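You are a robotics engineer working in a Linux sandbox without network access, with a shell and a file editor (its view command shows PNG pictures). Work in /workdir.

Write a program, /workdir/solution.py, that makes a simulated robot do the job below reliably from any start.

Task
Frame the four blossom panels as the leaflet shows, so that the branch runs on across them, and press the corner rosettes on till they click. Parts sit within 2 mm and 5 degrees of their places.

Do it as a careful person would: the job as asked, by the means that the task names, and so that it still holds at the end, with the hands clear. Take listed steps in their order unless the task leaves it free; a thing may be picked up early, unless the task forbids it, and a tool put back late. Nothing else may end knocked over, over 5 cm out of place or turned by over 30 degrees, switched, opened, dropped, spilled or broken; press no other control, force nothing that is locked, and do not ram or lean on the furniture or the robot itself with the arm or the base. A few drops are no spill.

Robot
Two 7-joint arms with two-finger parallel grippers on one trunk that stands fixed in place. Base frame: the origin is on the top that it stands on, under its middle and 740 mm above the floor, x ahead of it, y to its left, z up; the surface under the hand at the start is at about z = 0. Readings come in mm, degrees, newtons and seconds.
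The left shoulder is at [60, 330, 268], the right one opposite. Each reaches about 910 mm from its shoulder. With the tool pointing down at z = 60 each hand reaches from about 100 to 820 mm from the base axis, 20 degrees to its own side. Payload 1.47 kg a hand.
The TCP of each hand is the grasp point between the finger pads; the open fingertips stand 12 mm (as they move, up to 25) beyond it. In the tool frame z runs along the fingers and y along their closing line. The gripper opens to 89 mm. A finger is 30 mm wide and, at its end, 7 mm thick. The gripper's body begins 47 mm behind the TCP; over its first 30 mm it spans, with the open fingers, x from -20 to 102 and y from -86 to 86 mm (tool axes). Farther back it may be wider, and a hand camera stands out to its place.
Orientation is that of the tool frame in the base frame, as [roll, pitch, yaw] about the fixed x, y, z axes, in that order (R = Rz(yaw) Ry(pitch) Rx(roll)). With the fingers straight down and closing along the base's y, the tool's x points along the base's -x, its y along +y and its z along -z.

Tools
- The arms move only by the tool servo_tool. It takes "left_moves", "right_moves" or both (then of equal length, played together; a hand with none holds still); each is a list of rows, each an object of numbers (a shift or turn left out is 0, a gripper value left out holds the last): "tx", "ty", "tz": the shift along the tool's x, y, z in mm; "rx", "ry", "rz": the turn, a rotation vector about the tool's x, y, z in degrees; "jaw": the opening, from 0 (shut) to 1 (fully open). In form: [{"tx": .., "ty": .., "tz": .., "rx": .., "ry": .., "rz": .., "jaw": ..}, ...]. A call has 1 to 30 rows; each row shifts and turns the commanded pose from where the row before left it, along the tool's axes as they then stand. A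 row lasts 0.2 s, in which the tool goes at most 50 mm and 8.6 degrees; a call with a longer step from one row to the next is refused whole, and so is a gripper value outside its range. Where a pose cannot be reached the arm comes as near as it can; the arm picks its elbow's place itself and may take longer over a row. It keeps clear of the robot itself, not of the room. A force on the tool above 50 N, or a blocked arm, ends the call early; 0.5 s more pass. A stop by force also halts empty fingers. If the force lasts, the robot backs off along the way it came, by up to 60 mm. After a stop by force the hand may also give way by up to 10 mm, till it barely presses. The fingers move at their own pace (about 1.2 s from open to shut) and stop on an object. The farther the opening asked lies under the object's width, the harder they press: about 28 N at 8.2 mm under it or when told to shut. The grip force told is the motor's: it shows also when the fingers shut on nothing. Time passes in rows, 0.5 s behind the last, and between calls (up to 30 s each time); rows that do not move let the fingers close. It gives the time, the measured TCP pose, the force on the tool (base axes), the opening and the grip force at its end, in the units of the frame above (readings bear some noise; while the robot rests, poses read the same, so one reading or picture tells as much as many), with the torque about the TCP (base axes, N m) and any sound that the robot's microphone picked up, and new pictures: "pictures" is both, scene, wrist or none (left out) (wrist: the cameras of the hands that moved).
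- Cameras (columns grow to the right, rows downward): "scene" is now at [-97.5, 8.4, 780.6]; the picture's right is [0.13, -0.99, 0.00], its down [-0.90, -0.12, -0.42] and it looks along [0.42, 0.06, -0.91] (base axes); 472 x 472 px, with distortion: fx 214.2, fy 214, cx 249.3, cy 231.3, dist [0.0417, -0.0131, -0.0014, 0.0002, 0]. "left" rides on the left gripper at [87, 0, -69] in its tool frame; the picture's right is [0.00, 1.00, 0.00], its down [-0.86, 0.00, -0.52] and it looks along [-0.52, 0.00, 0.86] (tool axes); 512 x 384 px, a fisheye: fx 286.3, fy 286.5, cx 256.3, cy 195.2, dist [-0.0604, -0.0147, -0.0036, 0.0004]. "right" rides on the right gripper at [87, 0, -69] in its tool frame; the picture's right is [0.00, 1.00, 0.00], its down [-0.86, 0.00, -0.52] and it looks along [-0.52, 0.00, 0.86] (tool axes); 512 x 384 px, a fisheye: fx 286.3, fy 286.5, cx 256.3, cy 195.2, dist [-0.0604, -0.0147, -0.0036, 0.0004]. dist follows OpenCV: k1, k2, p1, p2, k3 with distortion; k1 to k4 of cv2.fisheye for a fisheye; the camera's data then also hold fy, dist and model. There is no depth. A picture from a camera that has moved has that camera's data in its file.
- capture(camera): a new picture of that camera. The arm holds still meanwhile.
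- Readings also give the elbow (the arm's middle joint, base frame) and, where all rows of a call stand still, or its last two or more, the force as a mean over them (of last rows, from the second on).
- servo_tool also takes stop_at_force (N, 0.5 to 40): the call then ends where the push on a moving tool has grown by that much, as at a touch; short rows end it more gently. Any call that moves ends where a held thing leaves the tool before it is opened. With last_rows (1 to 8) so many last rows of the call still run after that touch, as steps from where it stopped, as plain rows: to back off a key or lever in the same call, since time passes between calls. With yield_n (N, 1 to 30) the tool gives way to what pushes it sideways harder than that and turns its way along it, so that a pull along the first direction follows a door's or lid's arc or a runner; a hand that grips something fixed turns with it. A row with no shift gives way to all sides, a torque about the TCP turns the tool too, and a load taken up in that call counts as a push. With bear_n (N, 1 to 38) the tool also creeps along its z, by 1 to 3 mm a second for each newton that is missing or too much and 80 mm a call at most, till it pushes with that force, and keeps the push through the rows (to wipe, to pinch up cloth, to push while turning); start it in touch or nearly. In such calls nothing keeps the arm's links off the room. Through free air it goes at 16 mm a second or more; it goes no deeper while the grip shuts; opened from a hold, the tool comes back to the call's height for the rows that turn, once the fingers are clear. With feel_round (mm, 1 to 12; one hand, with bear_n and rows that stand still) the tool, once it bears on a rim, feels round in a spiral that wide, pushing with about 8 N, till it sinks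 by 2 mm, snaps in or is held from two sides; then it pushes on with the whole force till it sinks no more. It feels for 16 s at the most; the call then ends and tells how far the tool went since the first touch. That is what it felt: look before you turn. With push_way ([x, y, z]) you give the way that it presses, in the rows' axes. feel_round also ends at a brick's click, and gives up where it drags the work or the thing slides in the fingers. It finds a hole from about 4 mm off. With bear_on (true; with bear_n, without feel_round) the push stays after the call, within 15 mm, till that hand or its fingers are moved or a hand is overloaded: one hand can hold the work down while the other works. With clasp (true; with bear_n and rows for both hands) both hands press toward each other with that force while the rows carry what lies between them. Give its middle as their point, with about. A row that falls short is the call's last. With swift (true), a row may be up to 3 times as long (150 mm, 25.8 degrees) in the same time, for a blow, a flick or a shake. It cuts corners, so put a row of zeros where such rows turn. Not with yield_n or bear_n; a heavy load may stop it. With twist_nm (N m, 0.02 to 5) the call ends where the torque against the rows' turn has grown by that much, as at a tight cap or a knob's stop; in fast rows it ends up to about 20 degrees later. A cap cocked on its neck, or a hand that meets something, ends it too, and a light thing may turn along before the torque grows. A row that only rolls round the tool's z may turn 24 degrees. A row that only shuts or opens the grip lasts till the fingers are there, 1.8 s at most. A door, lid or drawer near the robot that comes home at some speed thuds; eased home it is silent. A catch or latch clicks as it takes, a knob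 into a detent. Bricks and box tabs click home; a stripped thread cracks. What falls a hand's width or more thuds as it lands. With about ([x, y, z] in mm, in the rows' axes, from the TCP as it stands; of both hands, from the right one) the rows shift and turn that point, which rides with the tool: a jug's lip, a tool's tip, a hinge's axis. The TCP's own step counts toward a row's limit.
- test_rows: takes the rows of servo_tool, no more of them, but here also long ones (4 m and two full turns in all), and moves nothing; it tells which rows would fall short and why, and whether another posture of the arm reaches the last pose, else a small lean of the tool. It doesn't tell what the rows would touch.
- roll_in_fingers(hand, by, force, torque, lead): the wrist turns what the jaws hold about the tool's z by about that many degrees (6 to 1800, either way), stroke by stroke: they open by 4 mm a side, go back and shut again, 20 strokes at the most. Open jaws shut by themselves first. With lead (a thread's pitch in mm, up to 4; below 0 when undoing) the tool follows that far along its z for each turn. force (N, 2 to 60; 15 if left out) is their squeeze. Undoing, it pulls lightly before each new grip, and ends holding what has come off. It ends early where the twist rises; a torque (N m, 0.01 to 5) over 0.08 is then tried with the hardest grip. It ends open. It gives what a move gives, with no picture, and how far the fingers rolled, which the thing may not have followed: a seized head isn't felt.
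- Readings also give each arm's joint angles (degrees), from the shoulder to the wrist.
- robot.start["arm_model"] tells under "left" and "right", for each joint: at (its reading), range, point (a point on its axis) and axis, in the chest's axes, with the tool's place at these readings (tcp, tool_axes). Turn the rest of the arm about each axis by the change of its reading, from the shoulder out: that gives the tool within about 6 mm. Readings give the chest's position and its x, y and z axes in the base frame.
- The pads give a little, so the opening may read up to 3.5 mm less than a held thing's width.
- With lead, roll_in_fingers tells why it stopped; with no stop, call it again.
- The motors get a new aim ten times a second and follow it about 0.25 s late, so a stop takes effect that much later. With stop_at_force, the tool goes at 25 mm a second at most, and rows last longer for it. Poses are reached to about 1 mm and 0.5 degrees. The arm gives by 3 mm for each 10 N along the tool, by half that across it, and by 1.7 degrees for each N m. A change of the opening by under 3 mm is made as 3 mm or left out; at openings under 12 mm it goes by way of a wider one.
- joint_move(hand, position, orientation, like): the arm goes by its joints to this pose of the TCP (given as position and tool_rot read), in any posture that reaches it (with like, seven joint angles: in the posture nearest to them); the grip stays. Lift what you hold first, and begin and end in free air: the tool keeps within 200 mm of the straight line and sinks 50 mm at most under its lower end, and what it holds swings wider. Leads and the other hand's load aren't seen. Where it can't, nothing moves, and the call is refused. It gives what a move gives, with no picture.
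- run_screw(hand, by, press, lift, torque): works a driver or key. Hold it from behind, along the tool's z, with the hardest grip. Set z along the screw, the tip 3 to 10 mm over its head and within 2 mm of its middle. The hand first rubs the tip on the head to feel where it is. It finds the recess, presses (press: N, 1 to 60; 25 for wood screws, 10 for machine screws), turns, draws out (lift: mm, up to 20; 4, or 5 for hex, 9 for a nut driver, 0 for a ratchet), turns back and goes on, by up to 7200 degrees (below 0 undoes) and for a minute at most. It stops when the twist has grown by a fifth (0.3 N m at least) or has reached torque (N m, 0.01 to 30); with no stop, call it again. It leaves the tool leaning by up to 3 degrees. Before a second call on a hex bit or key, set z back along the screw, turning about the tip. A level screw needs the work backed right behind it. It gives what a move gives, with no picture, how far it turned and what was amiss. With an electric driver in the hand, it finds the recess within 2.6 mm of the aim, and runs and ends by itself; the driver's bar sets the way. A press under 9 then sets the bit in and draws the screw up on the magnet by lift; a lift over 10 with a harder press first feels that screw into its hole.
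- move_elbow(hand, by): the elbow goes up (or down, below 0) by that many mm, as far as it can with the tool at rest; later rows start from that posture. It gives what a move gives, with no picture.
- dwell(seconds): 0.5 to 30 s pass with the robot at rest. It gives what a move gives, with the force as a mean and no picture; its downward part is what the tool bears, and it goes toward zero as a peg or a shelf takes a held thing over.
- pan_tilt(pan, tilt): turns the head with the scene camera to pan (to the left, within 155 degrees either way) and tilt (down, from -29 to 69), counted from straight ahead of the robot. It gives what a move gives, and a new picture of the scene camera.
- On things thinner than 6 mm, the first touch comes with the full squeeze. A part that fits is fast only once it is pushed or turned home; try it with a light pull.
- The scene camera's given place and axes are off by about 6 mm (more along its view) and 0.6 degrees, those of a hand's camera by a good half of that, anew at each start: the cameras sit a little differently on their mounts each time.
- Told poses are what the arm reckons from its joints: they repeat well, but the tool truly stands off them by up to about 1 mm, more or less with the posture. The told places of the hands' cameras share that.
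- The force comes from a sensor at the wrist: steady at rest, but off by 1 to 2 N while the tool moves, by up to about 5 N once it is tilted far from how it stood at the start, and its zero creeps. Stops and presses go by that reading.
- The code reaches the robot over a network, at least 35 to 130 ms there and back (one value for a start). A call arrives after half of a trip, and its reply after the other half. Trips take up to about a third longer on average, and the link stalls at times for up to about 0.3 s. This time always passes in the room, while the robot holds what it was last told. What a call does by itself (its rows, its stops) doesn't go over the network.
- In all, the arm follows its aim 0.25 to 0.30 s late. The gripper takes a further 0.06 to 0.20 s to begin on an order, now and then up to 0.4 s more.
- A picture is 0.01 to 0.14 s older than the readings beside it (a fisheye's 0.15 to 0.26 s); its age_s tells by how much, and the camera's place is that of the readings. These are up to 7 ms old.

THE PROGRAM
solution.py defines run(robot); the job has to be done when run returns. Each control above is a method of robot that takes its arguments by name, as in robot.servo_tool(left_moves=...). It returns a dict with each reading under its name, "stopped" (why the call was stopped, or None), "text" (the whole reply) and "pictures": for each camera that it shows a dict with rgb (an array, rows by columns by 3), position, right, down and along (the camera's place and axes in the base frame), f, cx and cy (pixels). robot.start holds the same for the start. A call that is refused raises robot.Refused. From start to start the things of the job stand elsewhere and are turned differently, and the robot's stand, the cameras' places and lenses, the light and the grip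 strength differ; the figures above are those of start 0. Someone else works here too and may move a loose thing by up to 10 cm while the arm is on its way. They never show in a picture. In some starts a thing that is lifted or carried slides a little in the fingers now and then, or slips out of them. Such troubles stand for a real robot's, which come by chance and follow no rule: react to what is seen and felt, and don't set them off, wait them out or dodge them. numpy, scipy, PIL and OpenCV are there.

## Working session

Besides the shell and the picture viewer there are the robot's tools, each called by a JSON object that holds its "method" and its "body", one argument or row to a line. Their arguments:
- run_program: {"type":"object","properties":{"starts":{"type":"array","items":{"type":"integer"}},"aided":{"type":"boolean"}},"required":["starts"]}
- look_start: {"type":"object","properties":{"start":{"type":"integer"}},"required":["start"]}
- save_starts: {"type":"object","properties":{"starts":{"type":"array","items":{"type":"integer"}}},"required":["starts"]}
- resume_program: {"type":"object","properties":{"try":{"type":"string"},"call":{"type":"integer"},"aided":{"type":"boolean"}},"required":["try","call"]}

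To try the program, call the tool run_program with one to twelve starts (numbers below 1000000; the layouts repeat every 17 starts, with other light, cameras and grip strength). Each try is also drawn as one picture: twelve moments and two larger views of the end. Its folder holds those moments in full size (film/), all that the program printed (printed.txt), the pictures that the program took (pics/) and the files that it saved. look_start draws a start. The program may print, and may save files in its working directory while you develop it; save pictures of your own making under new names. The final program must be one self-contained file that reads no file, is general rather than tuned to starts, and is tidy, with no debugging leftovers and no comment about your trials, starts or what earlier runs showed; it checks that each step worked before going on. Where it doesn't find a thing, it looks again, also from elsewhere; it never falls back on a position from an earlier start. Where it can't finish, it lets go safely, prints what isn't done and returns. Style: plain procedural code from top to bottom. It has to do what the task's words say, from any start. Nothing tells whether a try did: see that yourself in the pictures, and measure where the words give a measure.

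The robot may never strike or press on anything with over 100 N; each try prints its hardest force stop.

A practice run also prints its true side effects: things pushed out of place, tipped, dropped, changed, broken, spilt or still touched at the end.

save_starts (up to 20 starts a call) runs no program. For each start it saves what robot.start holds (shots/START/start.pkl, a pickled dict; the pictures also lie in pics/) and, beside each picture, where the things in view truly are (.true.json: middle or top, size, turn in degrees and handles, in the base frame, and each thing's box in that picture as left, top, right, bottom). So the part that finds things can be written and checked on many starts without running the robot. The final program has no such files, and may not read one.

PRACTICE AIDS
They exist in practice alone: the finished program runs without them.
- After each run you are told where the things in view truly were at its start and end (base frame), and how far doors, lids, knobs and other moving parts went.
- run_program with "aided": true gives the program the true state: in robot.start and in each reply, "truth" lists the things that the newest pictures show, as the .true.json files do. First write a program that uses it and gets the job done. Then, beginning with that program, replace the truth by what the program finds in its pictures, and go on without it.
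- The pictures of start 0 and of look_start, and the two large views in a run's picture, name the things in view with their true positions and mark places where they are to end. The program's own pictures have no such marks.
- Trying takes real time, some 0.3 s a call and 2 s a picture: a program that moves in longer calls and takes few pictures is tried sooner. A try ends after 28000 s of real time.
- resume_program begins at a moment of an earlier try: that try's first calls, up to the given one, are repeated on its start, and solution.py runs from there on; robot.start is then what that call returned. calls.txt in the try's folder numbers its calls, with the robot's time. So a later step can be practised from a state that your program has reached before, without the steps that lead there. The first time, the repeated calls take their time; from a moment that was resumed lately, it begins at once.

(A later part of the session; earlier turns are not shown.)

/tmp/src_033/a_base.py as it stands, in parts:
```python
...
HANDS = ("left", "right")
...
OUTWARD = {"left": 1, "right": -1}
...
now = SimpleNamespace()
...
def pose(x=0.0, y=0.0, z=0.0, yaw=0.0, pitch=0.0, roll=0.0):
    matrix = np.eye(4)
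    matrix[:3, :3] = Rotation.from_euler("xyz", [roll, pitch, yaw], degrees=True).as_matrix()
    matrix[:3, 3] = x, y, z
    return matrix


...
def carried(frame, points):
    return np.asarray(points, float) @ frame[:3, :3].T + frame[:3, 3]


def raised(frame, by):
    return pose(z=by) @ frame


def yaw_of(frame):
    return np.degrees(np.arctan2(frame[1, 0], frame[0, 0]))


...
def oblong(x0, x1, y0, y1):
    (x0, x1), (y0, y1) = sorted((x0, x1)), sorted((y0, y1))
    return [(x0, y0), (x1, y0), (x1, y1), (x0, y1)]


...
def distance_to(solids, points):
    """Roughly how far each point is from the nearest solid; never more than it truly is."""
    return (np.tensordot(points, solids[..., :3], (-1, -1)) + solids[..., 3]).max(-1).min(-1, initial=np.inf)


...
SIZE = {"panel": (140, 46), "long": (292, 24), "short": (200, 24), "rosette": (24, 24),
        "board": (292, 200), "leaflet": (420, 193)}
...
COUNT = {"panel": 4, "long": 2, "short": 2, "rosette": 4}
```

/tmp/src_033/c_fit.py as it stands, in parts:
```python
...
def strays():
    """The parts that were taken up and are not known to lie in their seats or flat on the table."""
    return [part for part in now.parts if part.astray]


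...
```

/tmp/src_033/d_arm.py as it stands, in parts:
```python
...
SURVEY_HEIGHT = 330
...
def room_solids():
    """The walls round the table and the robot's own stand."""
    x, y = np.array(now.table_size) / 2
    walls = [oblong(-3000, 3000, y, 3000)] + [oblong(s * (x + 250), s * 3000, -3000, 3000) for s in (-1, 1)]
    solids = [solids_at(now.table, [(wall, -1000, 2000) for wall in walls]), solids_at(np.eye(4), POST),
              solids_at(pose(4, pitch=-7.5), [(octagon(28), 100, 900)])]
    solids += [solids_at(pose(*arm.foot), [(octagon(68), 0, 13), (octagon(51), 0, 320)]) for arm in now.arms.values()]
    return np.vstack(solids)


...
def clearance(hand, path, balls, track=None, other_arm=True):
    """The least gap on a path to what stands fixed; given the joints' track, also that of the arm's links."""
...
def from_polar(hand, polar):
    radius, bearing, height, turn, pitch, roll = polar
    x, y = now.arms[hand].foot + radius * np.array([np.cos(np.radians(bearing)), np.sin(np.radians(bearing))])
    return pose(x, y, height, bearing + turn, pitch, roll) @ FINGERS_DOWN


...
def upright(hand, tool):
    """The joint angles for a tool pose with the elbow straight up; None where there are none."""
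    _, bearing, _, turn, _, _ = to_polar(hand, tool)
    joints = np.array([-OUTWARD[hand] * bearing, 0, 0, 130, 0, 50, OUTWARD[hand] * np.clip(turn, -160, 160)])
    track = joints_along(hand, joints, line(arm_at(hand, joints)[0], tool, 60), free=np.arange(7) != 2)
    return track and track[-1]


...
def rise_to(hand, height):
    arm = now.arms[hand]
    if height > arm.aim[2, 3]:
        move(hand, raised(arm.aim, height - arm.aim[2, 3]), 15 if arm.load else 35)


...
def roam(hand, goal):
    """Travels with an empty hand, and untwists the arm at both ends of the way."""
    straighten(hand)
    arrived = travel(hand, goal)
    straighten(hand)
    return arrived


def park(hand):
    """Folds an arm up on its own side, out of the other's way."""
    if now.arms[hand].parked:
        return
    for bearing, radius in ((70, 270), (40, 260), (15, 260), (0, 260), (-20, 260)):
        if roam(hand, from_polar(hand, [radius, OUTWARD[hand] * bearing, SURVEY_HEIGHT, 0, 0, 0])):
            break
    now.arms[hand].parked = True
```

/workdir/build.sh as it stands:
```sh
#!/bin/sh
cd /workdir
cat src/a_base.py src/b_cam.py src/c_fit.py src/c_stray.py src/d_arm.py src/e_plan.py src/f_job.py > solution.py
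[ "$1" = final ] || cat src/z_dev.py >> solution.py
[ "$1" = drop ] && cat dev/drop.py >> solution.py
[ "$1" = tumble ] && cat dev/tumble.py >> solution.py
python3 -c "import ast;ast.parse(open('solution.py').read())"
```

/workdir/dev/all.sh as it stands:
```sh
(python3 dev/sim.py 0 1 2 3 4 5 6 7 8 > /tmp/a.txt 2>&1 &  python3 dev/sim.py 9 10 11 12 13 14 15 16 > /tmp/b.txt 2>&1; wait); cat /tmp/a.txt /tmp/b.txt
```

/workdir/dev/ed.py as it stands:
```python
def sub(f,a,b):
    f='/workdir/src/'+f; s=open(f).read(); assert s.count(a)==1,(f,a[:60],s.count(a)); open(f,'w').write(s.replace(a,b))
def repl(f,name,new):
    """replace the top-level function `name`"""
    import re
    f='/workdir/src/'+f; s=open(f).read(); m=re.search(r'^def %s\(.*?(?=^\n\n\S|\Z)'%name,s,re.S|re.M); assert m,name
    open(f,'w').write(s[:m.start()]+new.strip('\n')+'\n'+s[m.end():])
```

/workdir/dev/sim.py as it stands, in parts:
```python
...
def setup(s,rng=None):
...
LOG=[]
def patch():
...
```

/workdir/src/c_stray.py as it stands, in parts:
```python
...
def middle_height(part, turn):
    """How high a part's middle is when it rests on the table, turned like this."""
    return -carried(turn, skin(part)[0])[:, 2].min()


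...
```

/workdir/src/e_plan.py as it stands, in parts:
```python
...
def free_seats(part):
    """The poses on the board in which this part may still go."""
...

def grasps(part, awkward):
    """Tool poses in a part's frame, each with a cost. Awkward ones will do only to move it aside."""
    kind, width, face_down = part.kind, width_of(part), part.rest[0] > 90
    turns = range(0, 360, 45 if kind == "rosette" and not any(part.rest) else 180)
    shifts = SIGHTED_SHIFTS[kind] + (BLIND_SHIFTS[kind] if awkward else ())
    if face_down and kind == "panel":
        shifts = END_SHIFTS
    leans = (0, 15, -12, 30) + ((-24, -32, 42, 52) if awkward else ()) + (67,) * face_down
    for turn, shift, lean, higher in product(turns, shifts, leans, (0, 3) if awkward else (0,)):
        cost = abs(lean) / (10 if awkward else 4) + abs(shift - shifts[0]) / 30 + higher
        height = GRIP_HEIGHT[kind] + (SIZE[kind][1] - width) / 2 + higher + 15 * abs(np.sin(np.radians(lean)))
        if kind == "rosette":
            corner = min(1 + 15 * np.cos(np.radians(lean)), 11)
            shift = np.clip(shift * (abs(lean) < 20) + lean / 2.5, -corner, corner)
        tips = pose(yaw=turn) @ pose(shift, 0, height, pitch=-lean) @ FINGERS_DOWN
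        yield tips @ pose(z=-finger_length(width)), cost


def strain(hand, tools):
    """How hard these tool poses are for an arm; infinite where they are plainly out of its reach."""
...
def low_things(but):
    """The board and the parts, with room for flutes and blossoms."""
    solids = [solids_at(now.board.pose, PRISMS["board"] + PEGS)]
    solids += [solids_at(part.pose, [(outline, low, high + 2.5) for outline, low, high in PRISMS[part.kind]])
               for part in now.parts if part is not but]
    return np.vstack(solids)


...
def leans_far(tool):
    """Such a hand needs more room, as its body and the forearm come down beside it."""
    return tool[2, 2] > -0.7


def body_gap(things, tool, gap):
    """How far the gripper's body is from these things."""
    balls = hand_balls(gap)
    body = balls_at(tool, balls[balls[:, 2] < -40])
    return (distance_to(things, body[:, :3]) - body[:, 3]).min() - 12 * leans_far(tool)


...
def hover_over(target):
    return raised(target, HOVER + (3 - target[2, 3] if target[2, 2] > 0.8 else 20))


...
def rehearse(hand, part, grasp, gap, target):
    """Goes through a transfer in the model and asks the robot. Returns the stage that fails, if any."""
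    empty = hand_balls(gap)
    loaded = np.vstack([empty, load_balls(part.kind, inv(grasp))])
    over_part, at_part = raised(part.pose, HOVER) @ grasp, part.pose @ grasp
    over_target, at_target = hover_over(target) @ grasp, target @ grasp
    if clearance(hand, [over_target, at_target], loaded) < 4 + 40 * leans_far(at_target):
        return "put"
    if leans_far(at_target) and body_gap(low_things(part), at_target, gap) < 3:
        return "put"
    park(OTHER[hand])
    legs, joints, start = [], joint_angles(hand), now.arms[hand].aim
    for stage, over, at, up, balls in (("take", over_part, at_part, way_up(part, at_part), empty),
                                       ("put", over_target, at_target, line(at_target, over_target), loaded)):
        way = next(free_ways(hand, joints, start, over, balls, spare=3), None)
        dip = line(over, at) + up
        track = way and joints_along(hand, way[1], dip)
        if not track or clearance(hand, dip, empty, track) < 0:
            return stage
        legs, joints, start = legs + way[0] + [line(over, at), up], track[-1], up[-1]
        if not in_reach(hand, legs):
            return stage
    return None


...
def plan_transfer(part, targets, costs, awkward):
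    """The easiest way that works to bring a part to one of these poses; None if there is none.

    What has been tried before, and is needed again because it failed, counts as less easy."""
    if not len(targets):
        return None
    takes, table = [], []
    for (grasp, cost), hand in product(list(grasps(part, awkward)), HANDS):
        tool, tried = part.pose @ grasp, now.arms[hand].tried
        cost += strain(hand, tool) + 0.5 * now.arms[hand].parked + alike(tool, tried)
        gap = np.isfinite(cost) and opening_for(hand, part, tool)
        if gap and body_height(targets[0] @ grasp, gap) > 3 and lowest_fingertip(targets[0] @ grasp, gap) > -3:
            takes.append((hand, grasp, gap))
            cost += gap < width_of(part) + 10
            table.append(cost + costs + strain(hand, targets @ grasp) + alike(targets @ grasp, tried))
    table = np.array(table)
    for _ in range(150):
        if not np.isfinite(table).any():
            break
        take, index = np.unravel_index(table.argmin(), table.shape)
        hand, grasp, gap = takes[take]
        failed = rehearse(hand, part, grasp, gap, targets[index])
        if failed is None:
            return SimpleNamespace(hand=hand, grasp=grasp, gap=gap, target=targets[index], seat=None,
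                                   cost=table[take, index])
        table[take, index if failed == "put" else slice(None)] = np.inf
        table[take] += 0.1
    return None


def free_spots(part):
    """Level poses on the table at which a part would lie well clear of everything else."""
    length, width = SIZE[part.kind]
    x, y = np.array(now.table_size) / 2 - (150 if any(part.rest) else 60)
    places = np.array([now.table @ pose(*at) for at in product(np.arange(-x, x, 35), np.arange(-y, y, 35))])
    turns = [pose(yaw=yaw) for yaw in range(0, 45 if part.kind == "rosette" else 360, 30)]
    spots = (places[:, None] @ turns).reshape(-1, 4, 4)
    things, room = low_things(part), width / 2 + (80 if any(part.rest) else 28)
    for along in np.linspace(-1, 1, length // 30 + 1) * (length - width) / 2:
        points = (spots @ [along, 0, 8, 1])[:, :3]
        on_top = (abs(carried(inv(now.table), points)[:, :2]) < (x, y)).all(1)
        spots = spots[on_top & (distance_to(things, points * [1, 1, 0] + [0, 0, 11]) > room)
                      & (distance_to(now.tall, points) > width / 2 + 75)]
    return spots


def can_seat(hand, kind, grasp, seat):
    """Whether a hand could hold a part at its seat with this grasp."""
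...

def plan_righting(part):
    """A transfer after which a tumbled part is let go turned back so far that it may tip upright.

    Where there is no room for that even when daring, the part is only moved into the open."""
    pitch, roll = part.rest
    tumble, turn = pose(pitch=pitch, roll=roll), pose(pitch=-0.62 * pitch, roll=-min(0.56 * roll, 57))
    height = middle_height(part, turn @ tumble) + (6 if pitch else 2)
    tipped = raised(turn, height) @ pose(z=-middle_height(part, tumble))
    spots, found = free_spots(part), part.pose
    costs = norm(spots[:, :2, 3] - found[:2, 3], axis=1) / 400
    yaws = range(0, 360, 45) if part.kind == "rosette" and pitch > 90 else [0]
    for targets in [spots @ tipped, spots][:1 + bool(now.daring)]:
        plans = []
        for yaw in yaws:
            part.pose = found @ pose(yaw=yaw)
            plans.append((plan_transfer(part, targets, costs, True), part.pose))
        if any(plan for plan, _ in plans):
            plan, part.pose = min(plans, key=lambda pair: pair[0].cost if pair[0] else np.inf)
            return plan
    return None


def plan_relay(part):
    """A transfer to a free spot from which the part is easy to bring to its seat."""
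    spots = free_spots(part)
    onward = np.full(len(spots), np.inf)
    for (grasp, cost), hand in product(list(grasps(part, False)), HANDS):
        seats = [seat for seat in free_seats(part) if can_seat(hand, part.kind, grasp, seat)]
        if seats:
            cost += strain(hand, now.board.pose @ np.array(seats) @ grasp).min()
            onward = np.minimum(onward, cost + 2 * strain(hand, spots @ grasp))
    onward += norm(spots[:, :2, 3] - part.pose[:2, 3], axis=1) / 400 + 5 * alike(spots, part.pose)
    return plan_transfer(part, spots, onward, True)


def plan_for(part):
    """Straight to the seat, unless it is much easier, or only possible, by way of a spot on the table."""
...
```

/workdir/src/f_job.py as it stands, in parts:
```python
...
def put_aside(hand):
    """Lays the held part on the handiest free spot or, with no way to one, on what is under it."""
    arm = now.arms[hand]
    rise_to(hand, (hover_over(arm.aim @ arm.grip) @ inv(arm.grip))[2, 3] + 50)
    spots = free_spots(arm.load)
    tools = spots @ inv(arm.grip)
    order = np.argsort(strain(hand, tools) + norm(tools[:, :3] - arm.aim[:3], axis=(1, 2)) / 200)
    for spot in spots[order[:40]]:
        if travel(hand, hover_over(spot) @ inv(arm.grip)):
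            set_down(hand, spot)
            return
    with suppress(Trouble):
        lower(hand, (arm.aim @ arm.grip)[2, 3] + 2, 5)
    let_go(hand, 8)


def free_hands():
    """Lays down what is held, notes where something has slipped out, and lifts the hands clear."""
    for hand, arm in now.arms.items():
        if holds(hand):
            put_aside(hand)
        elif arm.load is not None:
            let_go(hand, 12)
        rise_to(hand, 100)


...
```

```bash
cd /workdir && export PYTHONPATH=dev:$PYTHONPATH && python3 - <<'EOF'
from ed import *
sub('d_arm.py','''    """The walls round the table and the robot's own stand."""
    x, y = np.array(now.table_size) / 2
    walls = [oblong(-3000, 3000, y, 3000)] +''','''    """The walls round the table, taken a little nearer than they seem, and the robot's own stand."""
    x, y = np.array(now.table_size) / 2
    walls = [oblong(-3000, 3000, y - 12, 3000)] +''')
repl('d_arm.py','park','''
def park(hand):
    """Folds an arm up on its own side, out of the other's way."""
    if now.arms[hand].parked:
        return
    daring, now.daring = now.daring, 0
    for bearing, radius in ((70, 270), (40, 260), (15, 260), (0, 260), (-20, 260)):
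        if roam(hand, from_polar(hand, [radius, OUTWARD[hand] * bearing, SURVEY_HEIGHT, 0, 0, 0])):
            break
    now.arms[hand].parked, now.daring = True, daring
''')
sub('f_job.py','''    free_hands()
    lost = strays()''','''    free_hands()
    now.daring, lost = 0, strays()''')
repl('e_plan.py','free_spots','''
def free_spots(part):
    """Level poses on the table at which a part would lie well clear of all else, and the room round each."""
    length, width = SIZE[part.kind]
    x, y = np.array(now.table_size) / 2 - 32
    places = np.array([now.table @ pose(*at) for at in product(np.arange(-x, x, 35), np.arange(-y, y, 35))])
    turns = [pose(yaw=yaw) for yaw in range(0, 45 if part.kind == "rosette" else 360, 30)]
    spots = (places[:, None] @ turns).reshape(-1, 4, 4)
    things, room = low_things(part), np.inf
    for along in np.linspace(-1, 1, length // 30 + 1) * (length - width) / 2:
        points = (spots @ [along, 0, 11, 1])[:, :3]
        to_edge = ((x, y) - abs(carried(inv(now.table), points)[:, :2])).min(1)
        room = np.minimum(room, np.minimum(to_edge, distance_to(things, points) - width / 2))
        free = (room > 28) & (distance_to(now.tall, points) > width / 2 + 75)
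        spots, room = spots[free], room[free]
    return spots, room
''')
sub('e_plan.py','''    spots, found = free_spots(part), part.pose
    costs = norm(spots[:, :2, 3] - found[:2, 3], axis=1) / 400
''','''    (spots, room), found = free_spots(part), part.pose
    costs = norm(spots[:, :2, 3] - found[:2, 3], axis=1) / 400 + (np.maximum(120 - room, 0) / 30) ** 2
''')
sub('e_plan.py','''    spots = free_spots(part)
    onward''','''    spots = free_spots(part)[0]
    onward''')
sub('f_job.py','spots = free_spots(arm.load)','spots = free_spots(arm.load)[0]')
sub('e_plan.py','''    over_target, at_target = hover_over(target) @ grasp, target @ grasp
    if clearance(hand, [over_target, at_target], loaded) < 4 + 40 * leans_far(at_target):
        return "put"
    if leans_far(at_target) and body_gap(low_things(part), at_target, gap) < 3:
        return "put"
''','''    over_target, at_target = hover_over(target) @ grasp, target @ grasp
    cramped = leans_far(at_target) and body_gap(low_things(part), at_target, gap) < 3
    if cramped or clearance(hand, [over_target, at_target], loaded) < 4 + 40 * leans_far(at_target):
        return "room"
''')
sub('e_plan.py','''    table = np.array(table)
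    for _ in range(150):
        if not np.isfinite(table).any():
            break
''','''    table, effort = np.array(table), 0
    while effort < 150 and np.isfinite(table).any():
''')
sub('e_plan.py','''        table[take, index if failed == "put" else slice(None)] = np.inf
        table[take] += 0.1
''','''        table[take, slice(None) if failed == "take" else index] = np.inf
        table[take] += 0.1
        effort += 0.1 if failed == "room" else 1
''')
EOF
./build.sh; cat > dev/rp.py <<'EOF'
# righting plans in the kinematic stand-in
from sim import *
patch()
for s in map(int,sys.argv[1:]):
    out=[]
    for kind,rest in (('panel',(0,90)),('panel',(180,0)),('long',(0,90)),('long',(0,180)),('short',(0,-90)),('short',(0,180)),('rosette',(160,0)),('rosette',(90,0))):
        R=setup(s); LOG.clear(); t=time.time()
        for h in HANDS: rise_to(h,330)
        for k in COUNT:
            if k==kind: break
            for p in [p for p in now.parts if p.kind==k]:
                p.seat=free_seats(p)[0]; p.pose=now.board.pose@p.seat
        ps=[p for p in now.parts if p.kind==kind]; p=ps[(s+len(out))%len(ps)]; res=''
        for n in range(4):
            p.rest,p.astray,p.fallen=rest,True,True
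            plan=None
            for now.daring in (0,7):
                plan=plan_for(p)
                if plan: break
            if plan is None: res+='X'; break
            if plan.target[2,2]<.9: res+='T%.0f'%plan.cost; break
            res+='m'; p.pose=plan.target
        out.append('%s%s:%s(%.0fs)'%(kind[0],rest[0] or rest[1],res,time.time()-t))
    print(s,*out,flush=True)
EOF
nproc; (python3 dev/rp.py 0 1 2 3 4 5 6 7 8 > /tmp/a.txt 2>&1 &  python3 dev/rp.py 9 10 11 12 13 14 15 16 > /tmp/b.txt 2>&1; wait); cat /tmp/a.txt /tmp/b.txt
```

```text
2
0 p90:T5(4s) p180:T13(0s) l90:T3(1s) l180:T4(1s) s-90:T1(0s) s180:T2(1s) r160:mmmm(25s) r90:T2(0s)
1 p90:T2(1s) p180:mmmm(35s) l90:T3(0s) l180:T4(1s) s-90:T1(1s) s180:T2(1s) r160:T14(4s) r90:T2(0s)
2 p90:T4(1s) p180:T35(6s) l90:T3(1s) l180:T4(0s) s-90:T2(0s) s180:T3(1s) r160:T18(11s) r90:T2(0s)
3 p90:T2(1s) p180:mT10(11s) l90:T3(1s) l180:T4(1s) s-90:T1(1s) s180:T2(1s) r160:T13(2s) r90:T2(0s)
4 p90:T1(1s) p180:mT11(1s) l90:T3(1s) l180:T4(1s) s-90:T1(1s) s180:T2(0s) r160:mT14(17s) r90:T3(1s)
5 p90:T2(1s) p180:T10(0s) l90:T4(3s) l180:T2(1s) s-90:T1(0s) s180:T3(0s) r160:T14(6s) r90:X(9s)
6 p90:T2(1s) p180:T10(0s) l90:T2(0s) l180:T3(0s) s-90:T2(1s) s180:T2(1s) r160:T13(2s) r90:T2(0s)
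7 p90:T4(0s) p180:T13(0s) l90:T3(1s) l180:T3(1s) s-90:T2(1s) s180:T2(1s) r160:T14(4s) r90:T2(0s)
8 p90:T5(1s) p180:mmmm(28s) l90:T4(1s) l180:T6(1s) s-90:T2(0s) s180:T2(0s) r160:T13(3s) r90:T16(1s)
9 p90:T3(1s) p180:T12(0s) l90:T2(1s) l180:T3(0s) s-90:T1(0s) s180:T2(1s) r160:mT14(10s) r90:T2(1s)
10 p90:T3(1s) p180:T13(0s) l90:T2(1s) l180:T2(1s) s-90:T3(0s) s180:T2(1s) r160:T17(2s) r90:T2(1s)
11 p90:T5(1s) p180:mT13(15s) l90:T1(1s) l180:T2(1s) s-90:T8(0s) s180:T2(1s) r160:T13(6s) r90:T2(0s)
12 p90:T3(1s) p180:T10(0s) l90:T4(2s) l180:T6(2s) s-90:T1(1s) s180:T2(1s) r160:T14(14s) r90:T2(0s)
13 p90:T2(1s) p180:T14(0s) l90:T4(1s) l180:T2(0s) s-90:T2(1s) s180:T2(1s) r160:T13(2s) r90:T3(0s)
14 p90:T3(1s) p180:mT16(1s) l90:T4(1s) l180:T4(1s) s-90:T3(1s) s180:T2(1s) r160:T13(2s) r90:T3(1s)
15 p90:T2(1s) p180:T10(0s) l90:T2(1s) l180:T3(1s) s-90:T1(0s) s180:T3(1s) r160:mmmm(28s) r90:T2(0s)
16 p90:T3(0s) p180:T11(0s) l90:T3(1s) l180:T5(1s) s-90:T2(0s) s180:T2(0s) r160:T13(2s) r90:T2(0s)
```

```bash
cd /workdir && export PYTHONPATH=dev:$PYTHONPATH && cat > dev/rp2.py <<'EOF'
from sim import *
import collections
patch()
cnt=collections.Counter(); rh=S.rehearse
def reh(*a):
    r=rh(*a); cnt[a[0],r]+=1; return r
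S.rehearse=reh
for s,kind,rest,i in ((0,'rosette',(160,0),6),(15,'rosette',(160,0),6),(5,'rosette',(90,0),7),(1,'panel',(180,0),1),(8,'panel',(180,0),1)):
        R=setup(s); LOG.clear(); t=time.time()
        for h in HANDS: rise_to(h,330)
        for k in COUNT:
            if k==kind: break
            for p in [p for p in now.parts if p.kind==k]:
                p.seat=free_seats(p)[0]; p.pose=now.board.pose@p.seat
        ps=[p for p in now.parts if p.kind==kind]; p=ps[(s+i)%len(ps)]; res=''
        for n in range(3):
            p.rest,p.astray,p.fallen=rest,True,True
            plan=None; cnt.clear(); at=p.pose[:2,3].round()
            for now.daring in (0,7):
                plan=plan_for(p)
                if plan: break
            print(s,kind,at,round(yaw_of(p.pose)),'tall %.0f low %.0f'%(distance_to(now.tall,p.pose[:3,3]+(0,0,11)),distance_to(low_things(p),p.pose[:3,3]+(0,0,11))),dict(cnt),plan and (round(plan.cost),plan.hand,plan.target[:3,3].round()),flush=True)
            if plan is None or plan.target[2,2]<.9: break
            p.pose=plan.target
EOF
python3 dev/rp2.py
```

```text
0 rosette [ 159. -206.] 178 tall 95 low 87 {('left', None): 6, ('right', None): 2, ('left', 'room'): 12} (2, 'left', array([ 187., -212.,    0.]))
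0 rosette [ 187. -212.] -90 tall 110 low 114 {('left', None): 8, ('left', 'room'): 9} (1, 'left', array([ 187., -212.,    0.]))
0 rosette [ 187. -212.] -90 tall 110 low 114 {('left', None): 8, ('left', 'room'): 9} (1, 'left', array([ 187., -212.,    0.]))
15 rosette [129. -18.] 28 tall 59 low 112 {('left', None): 7, ('right', 'put'): 4, ('right', 'room'): 1, ('right', None): 1} (1, 'left', array([ 117., -117.,    0.]))
15 rosette [ 117. -117.] -90 tall 88 low 132 {('left', None): 8, ('left', 'take'): 1, ('left', 'room'): 1} (1, 'left', array([ 117., -117.,    0.]))
15 rosette [ 117. -117.] -90 tall 88 low 132 {('left', None): 8, ('left', 'take'): 1, ('left', 'room'): 1} (1, 'left', array([ 117., -117.,    0.]))
5 rosette [ 203. -300.] 113 tall 80 low 103 {('right', 'put'): 147, ('right', 'take'): 3} None
1 panel [435. -52.] 174 tall 81 low 56 {('right', 'take'): 12, ('left', 'take'): 12, ('left', 'room'): 222, ('right', 'room'): 210, ('right', 'put'): 118, ('left', 'put'): 115, ('right', None): 1} (1, 'right', array([ 537., -347.,    0.]))
1 panel [ 537. -347.] 180 tall 181 low 135 {('right', 'take'): 12, ('left', 'take'): 9, ('right', None): 1} (1, 'right', array([ 537., -347.,    0.]))
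1 panel [ 537. -347.] 180 tall 181 low 135 {('right', 'take'): 12, ('left', 'take'): 9, ('right', None): 1} (1, 'right', array([ 537., -347.,    0.]))
8 panel [109. -14.] -112 tall 44 low 128 {('left', None): 1} (4, 'left', array([538., 488.,   0.]))
8 panel [538. 488.] -30 tall 160 low 156 {('left', 'put'): 254, ('left', 'room'): 480, ('left', None): 1} (0, 'left', array([538., 488.,   0.]))
8 panel [538. 488.] -30 tall 160 low 156 {('left', 'put'): 254, ('left', 'room'): 480, ('left', None): 1} (0, 'left', array([538., 488.,   0.]))
```

```bash
cd /workdir && export PYTHONPATH=dev:$PYTHONPATH && python3 - <<'EOF'
from ed import *
repl('e_plan.py','plan_righting','''
def plan_righting(part):
    """A transfer after which a tumbled part is let go turned back so far that it may tip upright.

    Where there is no room for that even when daring, the part is only moved to where there is more."""
    pitch, roll = part.rest
    tumble, turn = pose(pitch=pitch, roll=roll), pose(pitch=-0.62 * pitch, roll=-min(0.56 * roll, 57))
    height = middle_height(part, turn @ tumble) + (6 if pitch else 2)
    tipped = raised(turn, height) @ pose(z=-middle_height(part, tumble))
    (spots, room), found = free_spots(part), part.pose
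    away, cramped = norm(spots[:, :2, 3] - found[:2, 3], axis=1), (np.maximum(120 - room, 0) / 30) ** 2
    choices = [(spots @ tipped, cramped + away / 400)]
    if now.daring:
        onward = np.min([strain(hand, spots @ grasp) + strain(hand, spots @ tipped @ grasp)
                         for (grasp, _), hand in product(grasps(part, True), HANDS)], axis=0)
        hemmed_in = (np.maximum(260 - distance_to(now.tall, spots[:, :3, 3] + (0, 0, 11)), 0) / 60) ** 2
        choices.append((spots, cramped + hemmed_in + onward + 8 * (away < 80)))
    for targets, costs in choices:
        plans = []
        for yaw in range(0, 360, 45) if part.kind == "rosette" and pitch > 90 else [0]:
            part.pose = found @ pose(yaw=yaw)
            plans.append((plan_transfer(part, targets, costs, True), part.pose))
        if any(plan for plan, _ in plans):
            plan, part.pose = min(plans, key=lambda pair: pair[0].cost if pair[0] else np.inf)
            return plan
    return None
''')
sub('e_plan.py','''        table[take] += 0.1
''','''        table[take] += 0.1 + 0.5 * (norm((targets - targets[index])[:, :3] * [100, 100, 100, 1], axis=(1, 2)) < 100)
''')
sub('e_plan.py','''for yaw in range(0, 45 if part.kind == "rosette" else 360, 30)]''','''for yaw in range(0, 45 if is_round(part) else 360, 30)]''')
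sub('e_plan.py','''turns = range(0, 360, 45 if kind == "rosette" and not any(part.rest) else 180)''','''turns = range(0, 360, 45 if is_round(part) else 180)''')
sub('e_plan.py','''def grasps(''','''def is_round(part):
    return part.kind == "rosette" and not any(part.rest)


def grasps(''')
EOF
./build.sh; (python3 dev/rp.py 0 1 2 3 4 5 6 7 8 > /tmp/a.txt 2>&1 &  python3 dev/rp.py 9 10 11 12 13 14 15 16 > /tmp/b.txt 2>&1; wait); cat /tmp/a.txt /tmp/b.txt
```

```text
0 p90:T5(2s) p180:T13(0s) l90:T3(1s) l180:T4(1s) s-90:T1(0s) s180:T2(1s) r160:mT13(9s) r90:T2(0s)
1 p90:T2(1s) p180:mT10(32s) l90:T3(1s) l180:T6(1s) s-90:T1(0s) s180:T2(1s) r160:T14(4s) r90:T2(0s)
2 p90:T5(1s) p180:T35(6s) l90:T3(1s) l180:T4(1s) s-90:T2(1s) s180:T2(1s) r160:T14(2s) r90:T2(0s)
3 p90:T2(1s) p180:mT9(12s) l90:T3(1s) l180:T4(1s) s-90:T1(1s) s180:T2(1s) r160:T13(3s) r90:T2(1s)
4 p90:T1(1s) p180:mT14(2s) l90:T3(1s) l180:T4(1s) s-90:T1(1s) s180:T2(0s) r160:mT13(6s) r90:T2(1s)
5 p90:T2(1s) p180:T10(0s) l90:T3(1s) l180:T2(1s) s-90:T1(0s) s180:T3(0s) r160:T13(3s) r90:mT1(1s)
6 p90:T2(1s) p180:T10(0s) l90:T2(0s) l180:T3(0s) s-90:T1(1s) s180:T2(1s) r160:T13(3s) r90:T2(0s)
7 p90:T4(0s) p180:T13(0s) l90:T3(1s) l180:T3(1s) s-90:T2(1s) s180:T2(1s) r160:T13(2s) r90:T2(0s)
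8 p90:T5(1s) p180:mT9(1s) l90:T4(1s) l180:T6(1s) s-90:T2(0s) s180:T2(0s) r160:T13(3s) r90:T15(12s)
9 p90:T3(1s) p180:T12(1s) l90:T2(1s) l180:T3(0s) s-90:T1(1s) s180:T2(1s) r160:mT13(10s) r90:T2(1s)
10 p90:T3(1s) p180:T13(0s) l90:T2(1s) l180:T2(1s) s-90:T3(1s) s180:T2(1s) r160:T17(3s) r90:T2(1s)
11 p90:T5(1s) p180:mT9(15s) l90:T1(1s) l180:T2(1s) s-90:T8(0s) s180:T2(1s) r160:T13(4s) r90:T2(0s)
12 p90:T3(1s) p180:T10(0s) l90:T4(1s) l180:T5(1s) s-90:T1(0s) s180:T2(1s) r160:T13(3s) r90:T2(0s)
13 p90:T2(1s) p180:T14(0s) l90:T4(1s) l180:T2(0s) s-90:T2(1s) s180:T2(1s) r160:T13(2s) r90:T3(0s)
14 p90:T3(1s) p180:mT9(1s) l90:T4(1s) l180:T4(1s) s-90:T3(1s) s180:T2(1s) r160:T13(2s) r90:T3(1s)
15 p90:T2(1s) p180:T10(0s) l90:T2(1s) l180:T3(1s) s-90:T1(0s) s180:T3(0s) r160:mT13(12s) r90:T2(0s)
16 p90:T3(1s) p180:T11(0s) l90:T3(1s) l180:T5(1s) s-90:T2(1s) s180:T2(1s) r160:T13(2s) r90:T1(0s)
```

```bash
cd /workdir && export PYTHONPATH=dev:$PYTHONPATH && sh dev/all.sh | grep -E "cpu|Error|REDO" | cut -c1-120; cat > dev/simw.py <<'EOF'
import sim,sys
from off import *
ft=S.find_table
def f(l):
    T,sz=ft(l); return T@pose(y=-20),sz
S.find_table=f
src=open('dev/sim.py').read().split("if __name__=='__main__':")[1]
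exec('if 1:'+src,sim.__dict__)
EOF
(python3 dev/simw.py 0 1 2 3 4 5 6 7 8 > /tmp/a.txt 2>&1 &  python3 dev/simw.py 9 10 11 12 13 14 15 16 > /tmp/b.txt 2>&1; wait); cat /tmp/a.txt /tmp/b.txt | grep -E "cpu|Error|REDO" | cut -c1-120; ./build.sh tumble
```

```text
0 (10, 6) cpu 4 sim 467 bad 0 top 58 high rows 0 
1 (10, 6) cpu 3 sim 459 bad 0 top 58 high rows 0 
2 (10, 6) cpu 8 sim 466 bad 0 top 58 high rows 0 
3 (10, 6) cpu 3 sim 467 bad 0 top 58 high rows 0 
4 (10, 6) cpu 7 sim 501 bad 0 top 58 high rows 0 
5 (10, 6) cpu 7 sim 494 bad 0 top 58 high rows 0 
6 (10, 6) cpu 3 sim 476 bad 0 top 58 high rows 0 
7 (10, 6) cpu 3 sim 484 bad 0 top 58 high rows 0 
8 (10, 6) cpu 3 sim 509 bad 0 top 58 high rows 0 
9 (9, 6) cpu 3 sim 475 bad 0 top 164 high rows 51 
10 (7, 6) cpu 7 sim 442 bad 0 top 58 high rows 0 
11 (10, 6) cpu 5 sim 513 bad 0 top 58 high rows 0 
12 (10, 6) cpu 3 sim 445 bad 0 top 58 high rows 0 
13 (10, 6) cpu 3 sim 455 bad 0 top 58 high rows 0 
14 (7, 6) cpu 5 sim 457 bad 0 top 58 high rows 0 
15 (10, 6) cpu 2 sim 442 bad 0 top 58 high rows 0 
16 (10, 6) cpu 6 sim 546 bad 0 top 58 high rows 0 
     red [ 616. -153.] left 61 [684. -44.  34.  33. -30.] [601. -50.  34. -40. -30.] relay REDO [ 47.  37.  -2.  96. -38
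0 (10, 6) cpu 4 sim 469 bad 0 top 58 high rows 0 
1 (10, 6) cpu 3 sim 459 bad 0 top 58 high rows 0 
2 (10, 6) cpu 8 sim 463 bad 0 top 58 high rows 0 
3 (10, 6) cpu 3 sim 467 bad 0 top 58 high rows 0 
4 (10, 6) cpu 8 sim 503 bad 0 top 58 high rows 0 
5 (10, 6) cpu 8 sim 494 bad 0 top 58 high rows 0 
6 (10, 6) cpu 3 sim 476 bad 0 top 58 high rows 0 
7 (10, 6) cpu 3 sim 484 bad 0 top 58 high rows 0 
8 (10, 6) cpu 4 sim 493 bad 0 top 58 high rows 0 
9 (9, 6) cpu 3 sim 475 bad 0 top 164 high rows 51 
10 (7, 6) cpu 15 sim 500 bad 0 top 58 high rows 0 
     blue [239. 324.] right 61 [692.  75.  30.  -3.   0.] [522.  54.  39.  76.   0.]  REDO [72. 55.  6. 58. -5. 67.  5.]
11 (10, 6) cpu 8 sim 579 bad 0 top 58 high rows 0 
12 (10, 6) cpu 3 sim 445 bad 0 top 58 high rows 0 
13 (10, 6) cpu 3 sim 455 bad 0 top 58 high rows 0 
14 (7, 6) cpu 5 sim 457 bad 0 top 58 high rows 0 
15 (10, 6) cpu 3 sim 442 bad 0 top 58 high rows 0 
16 (10, 6) cpu 7 sim 564 bad 0 top 58 high rows 0 
     red [ 616. -153.] left 61 [684. -44.  34.  33. -30.] [560. -44.  34. -46. -30.] relay REDO [ 47.  37.  -2.  96. -38
     red [ 616. -153.] left 61 [684. -44.  34.  33. -30.] [585. -47.  34. -43. -30.] relay REDO [ 47.  37.  -2.  96. -38
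```

{"method": "run_program", "body": {
  "starts": [181,183,184,186,187,188],
  "aided": true
}}

```text
start 181: the program ran to its end; ended at 1115 s after 892 calls; force stops 0; side effects: none; picture: runs/036_start181/film.png
truly, at the start (base frame, mm): frame back board middle [330.0, -33.0, 20.0], turned -93.0 degrees; white blossom panel middle [472.0, -386.0, 9.0], turned -98.0 degrees; pink blossom panel middle [100.0, -189.0, 9.0], turned 105.0 degrees; red blossom panel middle [381.0, -273.0, 9.0], turned -83.0 degrees; blue blossom panel middle [195.0, -329.0, 9.0], turned -66.0 degrees; long gilt moulding middle [340.0, 150.0, 10.0], turned 0.0 degrees; short gilt moulding middle [343.0, 260.0, 10.0], turned 0.0 degrees; long gilt moulding middle [341.0, 205.0, 10.0], turned 5.0 degrees; short gilt moulding middle [139.0, 351.0, 10.0], turned 87.0 degrees; corner rosette middle [393.0, -490.0, 8.0], turned 53.0 degrees; corner rosette middle [306.0, -396.0, 8.0], turned 119.0 degrees; corner rosette middle [625.0, -423.0, 8.0], turned -172.0 degrees; corner rosette middle [530.0, -289.0, 8.0], turned -41.0 degrees; leaflet middle [610.0, -34.0, 133.0], turned -88.0 degrees
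truly, at the end (base frame, mm): frame back board middle [330.0, -33.0, 20.0], turned -93.0 degrees; white blossom panel middle [472.0, -386.0, 9.0], turned -98.0 degrees; pink blossom panel middle [100.0, -189.0, 9.0], turned 105.0 degrees; red blossom panel middle [248.0, -577.0, 9.0], turned 89.0 degrees; blue blossom panel middle [195.0, -329.0, 9.0], turned -66.0 degrees; long gilt moulding middle [401.0, 462.0, 10.0], turned 0.0 degrees; short gilt moulding middle [508.0, -448.0, 10.0], turned 164.0 degrees; long gilt moulding middle [341.0, 205.0, 10.0], turned 5.0 degrees; short gilt moulding middle [139.0, 351.0, 10.0], turned 87.0 degrees; corner rosette middle [393.0, -490.0, 8.0], turned 53.0 degrees; corner rosette middle [306.0, -396.0, 8.0], turned 119.0 degrees; corner rosette middle [625.0, -423.0, 8.0], turned -172.0 degrees; corner rosette middle [530.0, -289.0, 8.0], turned -41.0 degrees
Trouble: stopped in row 18 (right hand): the held thing left the tool; the commanded pose is now the measured one
Trouble: stopped in row 29 (right hand): the held thing left the tool; the commanded pose is now the measured one
Traceback (most recent call last):
  File "solution.py", line 1826, in run
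    try: _run(robot)
         ~~~~^^^^^^^
  File "solution.py", line 1755, in run
    advance(unfinished()[0])
    ~~~~~~~^^^^^^^^^^^^^^^^^
  File "solution.py", line 1836, in advance
    raise SystemError('enough')
SystemError: enough

 1115 v103 END cpu 185 {'panel': 0, 'long': 0, 'short': 0, 'rosette': 0}

start 183: the program ran to its end; ended at 1398 s after 782 calls; force stops 0; side effects: none; picture: runs/036_start183/film.png
truly, at the start (base frame, mm): frame back board middle [367.0, 66.0, 20.0], turned 79.0 degrees; white blossom panel middle [348.0, -322.0, 9.0], turned -151.0 degrees; pink blossom panel middle [150.0, 36.0, 9.0], turned -156.0 degrees; red blossom panel middle [414.0, -192.0, 9.0], turned 96.0 degrees; blue blossom panel middle [184.0, -204.0, 9.0], turned -73.0 degrees; long gilt moulding middle [280.0, 470.0, 10.0], turned -168.0 degrees; short gilt moulding middle [330.0, 316.0, 10.0], turned 0.0 degrees; long gilt moulding middle [319.0, 269.0, 10.0], turned 3.0 degrees; short gilt moulding middle [265.0, 389.0, 10.0], turned -176.0 degrees; corner rosette middle [244.0, -365.0, 8.0], turned -44.0 degrees; corner rosette middle [528.0, -373.0, 8.0], turned 68.0 degrees; corner rosette middle [153.0, -76.0, 8.0], turned -15.0 degrees; corner rosette middle [332.0, -497.0, 8.0], turned 125.0 degrees; leaflet middle [607.0, 7.0, 133.0], turned -90.0 degrees
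truly, at the end (base frame, mm): frame back board middle [367.0, 66.0, 20.0], turned 79.0 degrees; white blossom panel middle [348.0, -322.0, 9.0], turned -151.0 degrees; pink blossom panel middle [150.0, 36.0, 9.0], turned -156.0 degrees; red blossom panel middle [497.0, 439.0, 9.0], turned -30.0 degrees; blue blossom panel middle [184.0, -204.0, 9.0], turned -73.0 degrees; long gilt moulding middle [286.0, 377.0, 10.0], turned 150.0 degrees; short gilt moulding middle [584.0, 424.0, 10.0], turned 90.0 degrees; long gilt moulding middle [152.0, 553.0, 10.0], turned 1.0 degrees; short gilt moulding middle [119.0, -497.0, 10.0], turned -179.0 degrees; corner rosette middle [244.0, -365.0, 8.0], turned -44.0 degrees; corner rosette middle [528.0, -373.0, 8.0], turned 68.0 degrees; corner rosette middle [153.0, -76.0, 8.0], turned -15.0 degrees; corner rosette middle [332.0, -497.0, 8.0], turned 125.0 degrees
Traceback (most recent call last):
  File "solution.py", line 1826, in run
    try: _run(robot)
         ~~~~^^^^^^^
  File "solution.py", line 1755, in run
    advance(unfinished()[0])
    ~~~~~~~^^^^^^^^^^^^^^^^^
  File "solution.py", line 1836, in advance
    raise SystemError('enough')
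SystemError: enough

 1398 v112 END cpu 190 {'panel': 0, 'long': 0, 'short': 0, 'rosette': 0}

start 184: the program ran to its end; ended at 22 s after 17 calls; force stops 0; side effects: none; picture: runs/036_start184/film.png
truly, at the start (base frame, mm): frame back board middle [357.0, 242.0, 20.0], turned 116.0 degrees; white blossom panel middle [211.0, -124.0, 9.0], turned -158.0 degrees; pink blossom panel middle [245.0, 39.0, 9.0], turned -139.0 degrees; red blossom panel middle [377.0, -127.0, 9.0], turned 31.0 degrees; blue blossom panel middle [76.0, 140.0, 9.0], turned -23.0 degrees; long gilt moulding middle [578.0, 284.0, 10.0], turned -50.0 degrees; short gilt moulding middle [761.0, 499.0, 10.0], turned -73.0 degrees; long gilt moulding middle [558.0, 400.0, 10.0], turned 142.0 degrees; short gilt moulding middle [700.0, 376.0, 10.0], turned -57.0 degrees; corner rosette middle [302.0, -291.0, 8.0], turned 56.0 degrees; corner rosette middle [45.0, -125.0, 8.0], turned 105.0 degrees; corner rosette middle [76.0, -53.0, 8.0], turned -77.0 degrees; corner rosette middle [137.0, -2.0, 8.0], turned 173.0 degrees; leaflet middle [650.0, -13.0, 133.0], turned -135.0 degrees
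truly, at the end (base frame, mm): frame back board middle [357.0, 242.0, 20.0], turned 116.0 degrees; white blossom panel middle [211.0, -124.0, 9.0], turned -158.0 degrees; pink blossom panel middle [245.0, 39.0, 9.0], turned -139.0 degrees; red blossom panel middle [377.0, -127.0, 9.0], turned 31.0 degrees; blue blossom panel middle [76.0, 140.0, 9.0], turned -23.0 degrees; long gilt moulding middle [578.0, 284.0, 10.0], turned -50.0 degrees; short gilt moulding middle [761.0, 499.0, 10.0], turned -73.0 degrees; long gilt moulding middle [558.0, 400.0, 10.0], turned 142.0 degrees; short gilt moulding middle [700.0, 376.0, 10.0], turned -57.0 degrees; corner rosette middle [302.0, -291.0, 8.0], turned 56.0 degrees; corner rosette middle [45.0, -125.0, 8.0], turned 105.0 degrees; corner rosette middle [76.0, -53.0, 8.0], turned -77.0 degrees; corner rosette middle [137.0, -2.0, 8.0], turned 173.0 degrees; leaflet middle [650.0, -13.0, 133.0], turned -135.0 degrees
  return _methods._mean(a, axis=axis, dtype=dtype,
  ret = um.true_divide(
Trouble: the board is not to be seen
Trouble: the board is not to be seen
n.py", line 1732, in take_stock
    find_board(views)
    ~~~~~~~~~~^^^^^^^
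  File "solution.py", line 542, in find_board
    boards = find_oblongs(cells, 1 - green, "board", range(0, 180, 2), 1, 0.4)
  File "solution.py", line 476, in find_oblongs
    score, angle = oblong_scores(image, kind, angles)
                   ~~~~~~~~~~~~~^^^^^^^^^^^^^^^^^^^^^
  File "solution.py", line 462, in oblong_scores
    score = cv2.filter2D(image, -1, np.float32(kernel), borderType=cv2.BORDER_REPLICATE)
cv2.error: OpenCV(4.12.0) :-1: error: (-5:Bad argument) in function 'filter2D'
> Overload resolution failed:
>  - src is not a numpy array, neither a scalar
>  - Expected Ptr<cv::UMat> for argument 'src'


   22 v1 END cpu 0 {'panel': 0, 'long': 0, 'short': 0, 'rosette': 0}

start 186: the program ran to its end; ended at 893 s after 531 calls; force stops 0; side effects: none; picture: runs/036_start186/film.png
truly, at the start (base frame, mm): frame back board middle [276.0, 19.0, 20.0], turned -12.0 degrees; white blossom panel middle [482.0, -297.0, 9.0], turned 94.0 degrees; pink blossom panel middle [210.0, -188.0, 9.0], turned -89.0 degrees; red blossom panel middle [616.0, -153.0, 9.0], turned 79.0 degrees; blue blossom panel middle [248.0, -408.0, 9.0], turned -166.0 degrees; long gilt moulding middle [397.0, 197.0, 10.0], turned 174.0 degrees; short gilt moulding middle [423.0, 337.0, 10.0], turned 3.0 degrees; long gilt moulding middle [399.0, 262.0, 10.0], turned 2.0 degrees; short gilt moulding middle [379.0, 442.0, 10.0], turned -148.0 degrees; corner rosette middle [405.0, -507.0, 8.0], turned -136.0 degrees; corner rosette middle [370.0, -277.0, 8.0], turned 0.0 degrees; corner rosette middle [380.0, -422.0, 8.0], turned -114.0 degrees; corner rosette middle [555.0, -413.0, 8.0], turned 9.0 degrees; leaflet middle [664.0, 113.0, 133.0], turned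 -91.0 degrees
truly, at the end (base frame, mm): frame back board middle [276.0, 19.0, 20.0], turned -12.0 degrees; white blossom panel middle [482.0, -297.0, 9.0], turned 94.0 degrees; pink blossom panel middle [210.0, -188.0, 9.0], turned -89.0 degrees; red blossom panel middle [597.0, -253.0, 9.0], turned 13.0 degrees; blue blossom panel middle [248.0, -408.0, 9.0], turned -166.0 degrees; long gilt moulding middle [488.0, 532.0, 10.0], turned -179.0 degrees; short gilt moulding middle [172.0, 497.0, 10.0], turned 0.0 degrees; long gilt moulding middle [399.0, 262.0, 10.0], turned 2.0 degrees; short gilt moulding middle [487.0, 426.0, 10.0], turned -180.0 degrees; corner rosette middle [405.0, -507.0, 8.0], turned -136.0 degrees; corner rosette middle [370.0, -277.0, 8.0], turned 0.0 degrees; corner rosette middle [380.0, -422.0, 8.0], turned -114.0 degrees; corner rosette middle [555.0, -413.0, 8.0], turned 9.0 degrees
Trouble: stopped in row 14 (right hand): the held thing left the tool; the commanded pose is now the measured one
Traceback (most recent call last):
  File "solution.py", line 1826, in run
    try: _run(robot)
         ~~~~^^^^^^^
  File "solution.py", line 1755, in run
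    advance(unfinished()[0])
    ~~~~~~~^^^^^^^^^^^^^^^^^
  File "solution.py", line 1836, in advance
    raise SystemError('enough')
SystemError: enough

  893 v92 END cpu 132 {'panel': 0, 'long': 0, 'short': 0, 'rosette': 0}

start 187: the program ran to its end; ended at 993 s after 581 calls; force stops 0; side effects: none; picture: runs/036_start187/film.png
truly, at the start (base frame, mm): frame back board middle [266.0, 78.0, 20.0], turned -93.0 degrees; white blossom panel middle [507.0, -244.0, 9.0], turned -65.0 degrees; pink blossom panel middle [294.0, -148.0, 9.0], turned -101.0 degrees; red blossom panel middle [458.0, 55.0, 9.0], turned -4.0 degrees; blue blossom panel middle [487.0, -407.0, 9.0], turned 150.0 degrees; long gilt moulding middle [302.0, 278.0, 10.0], turned -3.0 degrees; short gilt moulding middle [351.0, 408.0, 10.0], turned 180.0 degrees; long gilt moulding middle [274.0, 360.0, 10.0], turned -3.0 degrees; short gilt moulding middle [339.0, 559.0, 10.0], turned 98.0 degrees; corner rosette middle [270.0, -314.0, 8.0], turned 31.0 degrees; corner rosette middle [63.0, -172.0, 8.0], turned -54.0 degrees; corner rosette middle [159.0, -206.0, 8.0], turned -160.0 degrees; corner rosette middle [331.0, -226.0, 8.0], turned 110.0 degrees; leaflet middle [665.0, 125.0, 133.0], turned -89.0 degrees
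truly, at the end (base frame, mm): frame back board middle [266.0, 78.0, 20.0], turned -93.0 degrees; white blossom panel middle [507.0, -244.0, 9.0], turned -65.0 degrees; pink blossom panel middle [294.0, -148.0, 9.0], turned -101.0 degrees; red blossom panel middle [451.0, 100.0, 9.0], turned 2.0 degrees; blue blossom panel middle [487.0, -407.0, 9.0], turned 150.0 degrees; long gilt moulding middle [171.0, 486.0, 10.0], turned -30.0 degrees; short gilt moulding middle [603.0, 522.0, 10.0], turned -119.0 degrees; long gilt moulding middle [464.0, 420.0, 10.0], turned 61.0 degrees; short gilt moulding middle [339.0, 559.0, 10.0], turned 98.0 degrees; corner rosette middle [270.0, -314.0, 8.0], turned 31.0 degrees; corner rosette middle [63.0, -172.0, 8.0], turned -54.0 degrees; corner rosette middle [159.0, -206.0, 8.0], turned -160.0 degrees; corner rosette middle [331.0, -226.0, 8.0], turned 110.0 degrees
Traceback (most recent call last):
  File "solution.py", line 1826, in run
    try: _run(robot)
         ~~~~^^^^^^^
  File "solution.py", line 1755, in run
    advance(unfinished()[0])
    ~~~~~~~^^^^^^^^^^^^^^^^^
  File "solution.py", line 1836, in advance
    raise SystemError('enough')
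SystemError: enough

  993 v98 END cpu 148 {'panel': 0, 'long': 0, 'short': 0, 'rosette': 0}

start 188: the program ran to its end; ended at 1368 s after 768 calls; force stops 0; side effects: none; picture: runs/036_start188/film.png
truly, at the start (base frame, mm): frame back board middle [330.0, 150.0, 20.0], turned -90.0 degrees; white blossom panel middle [441.0, -141.0, 9.0], turned 83.0 degrees; pink blossom panel middle [237.0, -82.0, 9.0], turned -61.0 degrees; red blossom panel middle [435.0, -52.0, 9.0], turned 84.0 degrees; blue blossom panel middle [254.0, -214.0, 9.0], turned -94.0 degrees; long gilt moulding middle [302.0, 346.0, 10.0], turned 7.0 degrees; short gilt moulding middle [373.0, 597.0, 10.0], turned -12.0 degrees; long gilt moulding middle [247.0, 443.0, 10.0], turned -13.0 degrees; short gilt moulding middle [308.0, 531.0, 10.0], turned 2.0 degrees; corner rosette middle [572.0, -201.0, 8.0], turned 155.0 degrees; corner rosette middle [124.0, 34.0, 8.0], turned -116.0 degrees; corner rosette middle [219.0, -339.0, 8.0], turned 140.0 degrees; corner rosette middle [358.0, -278.0, 8.0], turned 89.0 degrees; leaflet middle [618.0, 207.0, 133.0], turned -91.0 degrees
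truly, at the end (base frame, mm): frame back board middle [330.0, 150.0, 20.0], turned -90.0 degrees; white blossom panel middle [441.0, -141.0, 9.0], turned 83.0 degrees; pink blossom panel middle [237.0, -82.0, 9.0], turned -61.0 degrees; red blossom panel middle [101.0, -142.0, 9.0], turned -90.0 degrees; blue blossom panel middle [254.0, -214.0, 9.0], turned -94.0 degrees; long gilt moulding middle [465.0, -396.0, 10.0], turned 1.0 degrees; short gilt moulding middle [398.0, 604.0, 10.0], turned 75.0 degrees; long gilt moulding middle [247.0, 443.0, 10.0], turned -13.0 degrees; short gilt moulding middle [117.0, 618.0, 10.0], turned 30.0 degrees; corner rosette middle [572.0, -201.0, 8.0], turned 155.0 degrees; corner rosette middle [124.0, 34.0, 8.0], turned -116.0 degrees; corner rosette middle [219.0, -339.0, 8.0], turned 140.0 degrees; corner rosette middle [358.0, -278.0, 8.0], turned 89.0 degrees
Trouble: stopped in row 11 (left hand): the held thing left the tool; the commanded pose is now the measured one
Trouble: stopped in row 5 (right hand): the held thing left the tool; the commanded pose is now the measured one
Traceback (most recent call last):
  File "solution.py", line 1826, in run
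    try: _run(robot)
         ~~~~^^^^^^^
  File "solution.py", line 1755, in run
    advance(unfinished()[0])
    ~~~~~~~^^^^^^^^^^^^^^^^^
  File "solution.py", line 1836, in advance
    raise SystemError('enough')
SystemError: enough

 1368 v120 END cpu 184 {'panel': 0, 'long': 0, 'short': 0, 'rosette': 0}
```

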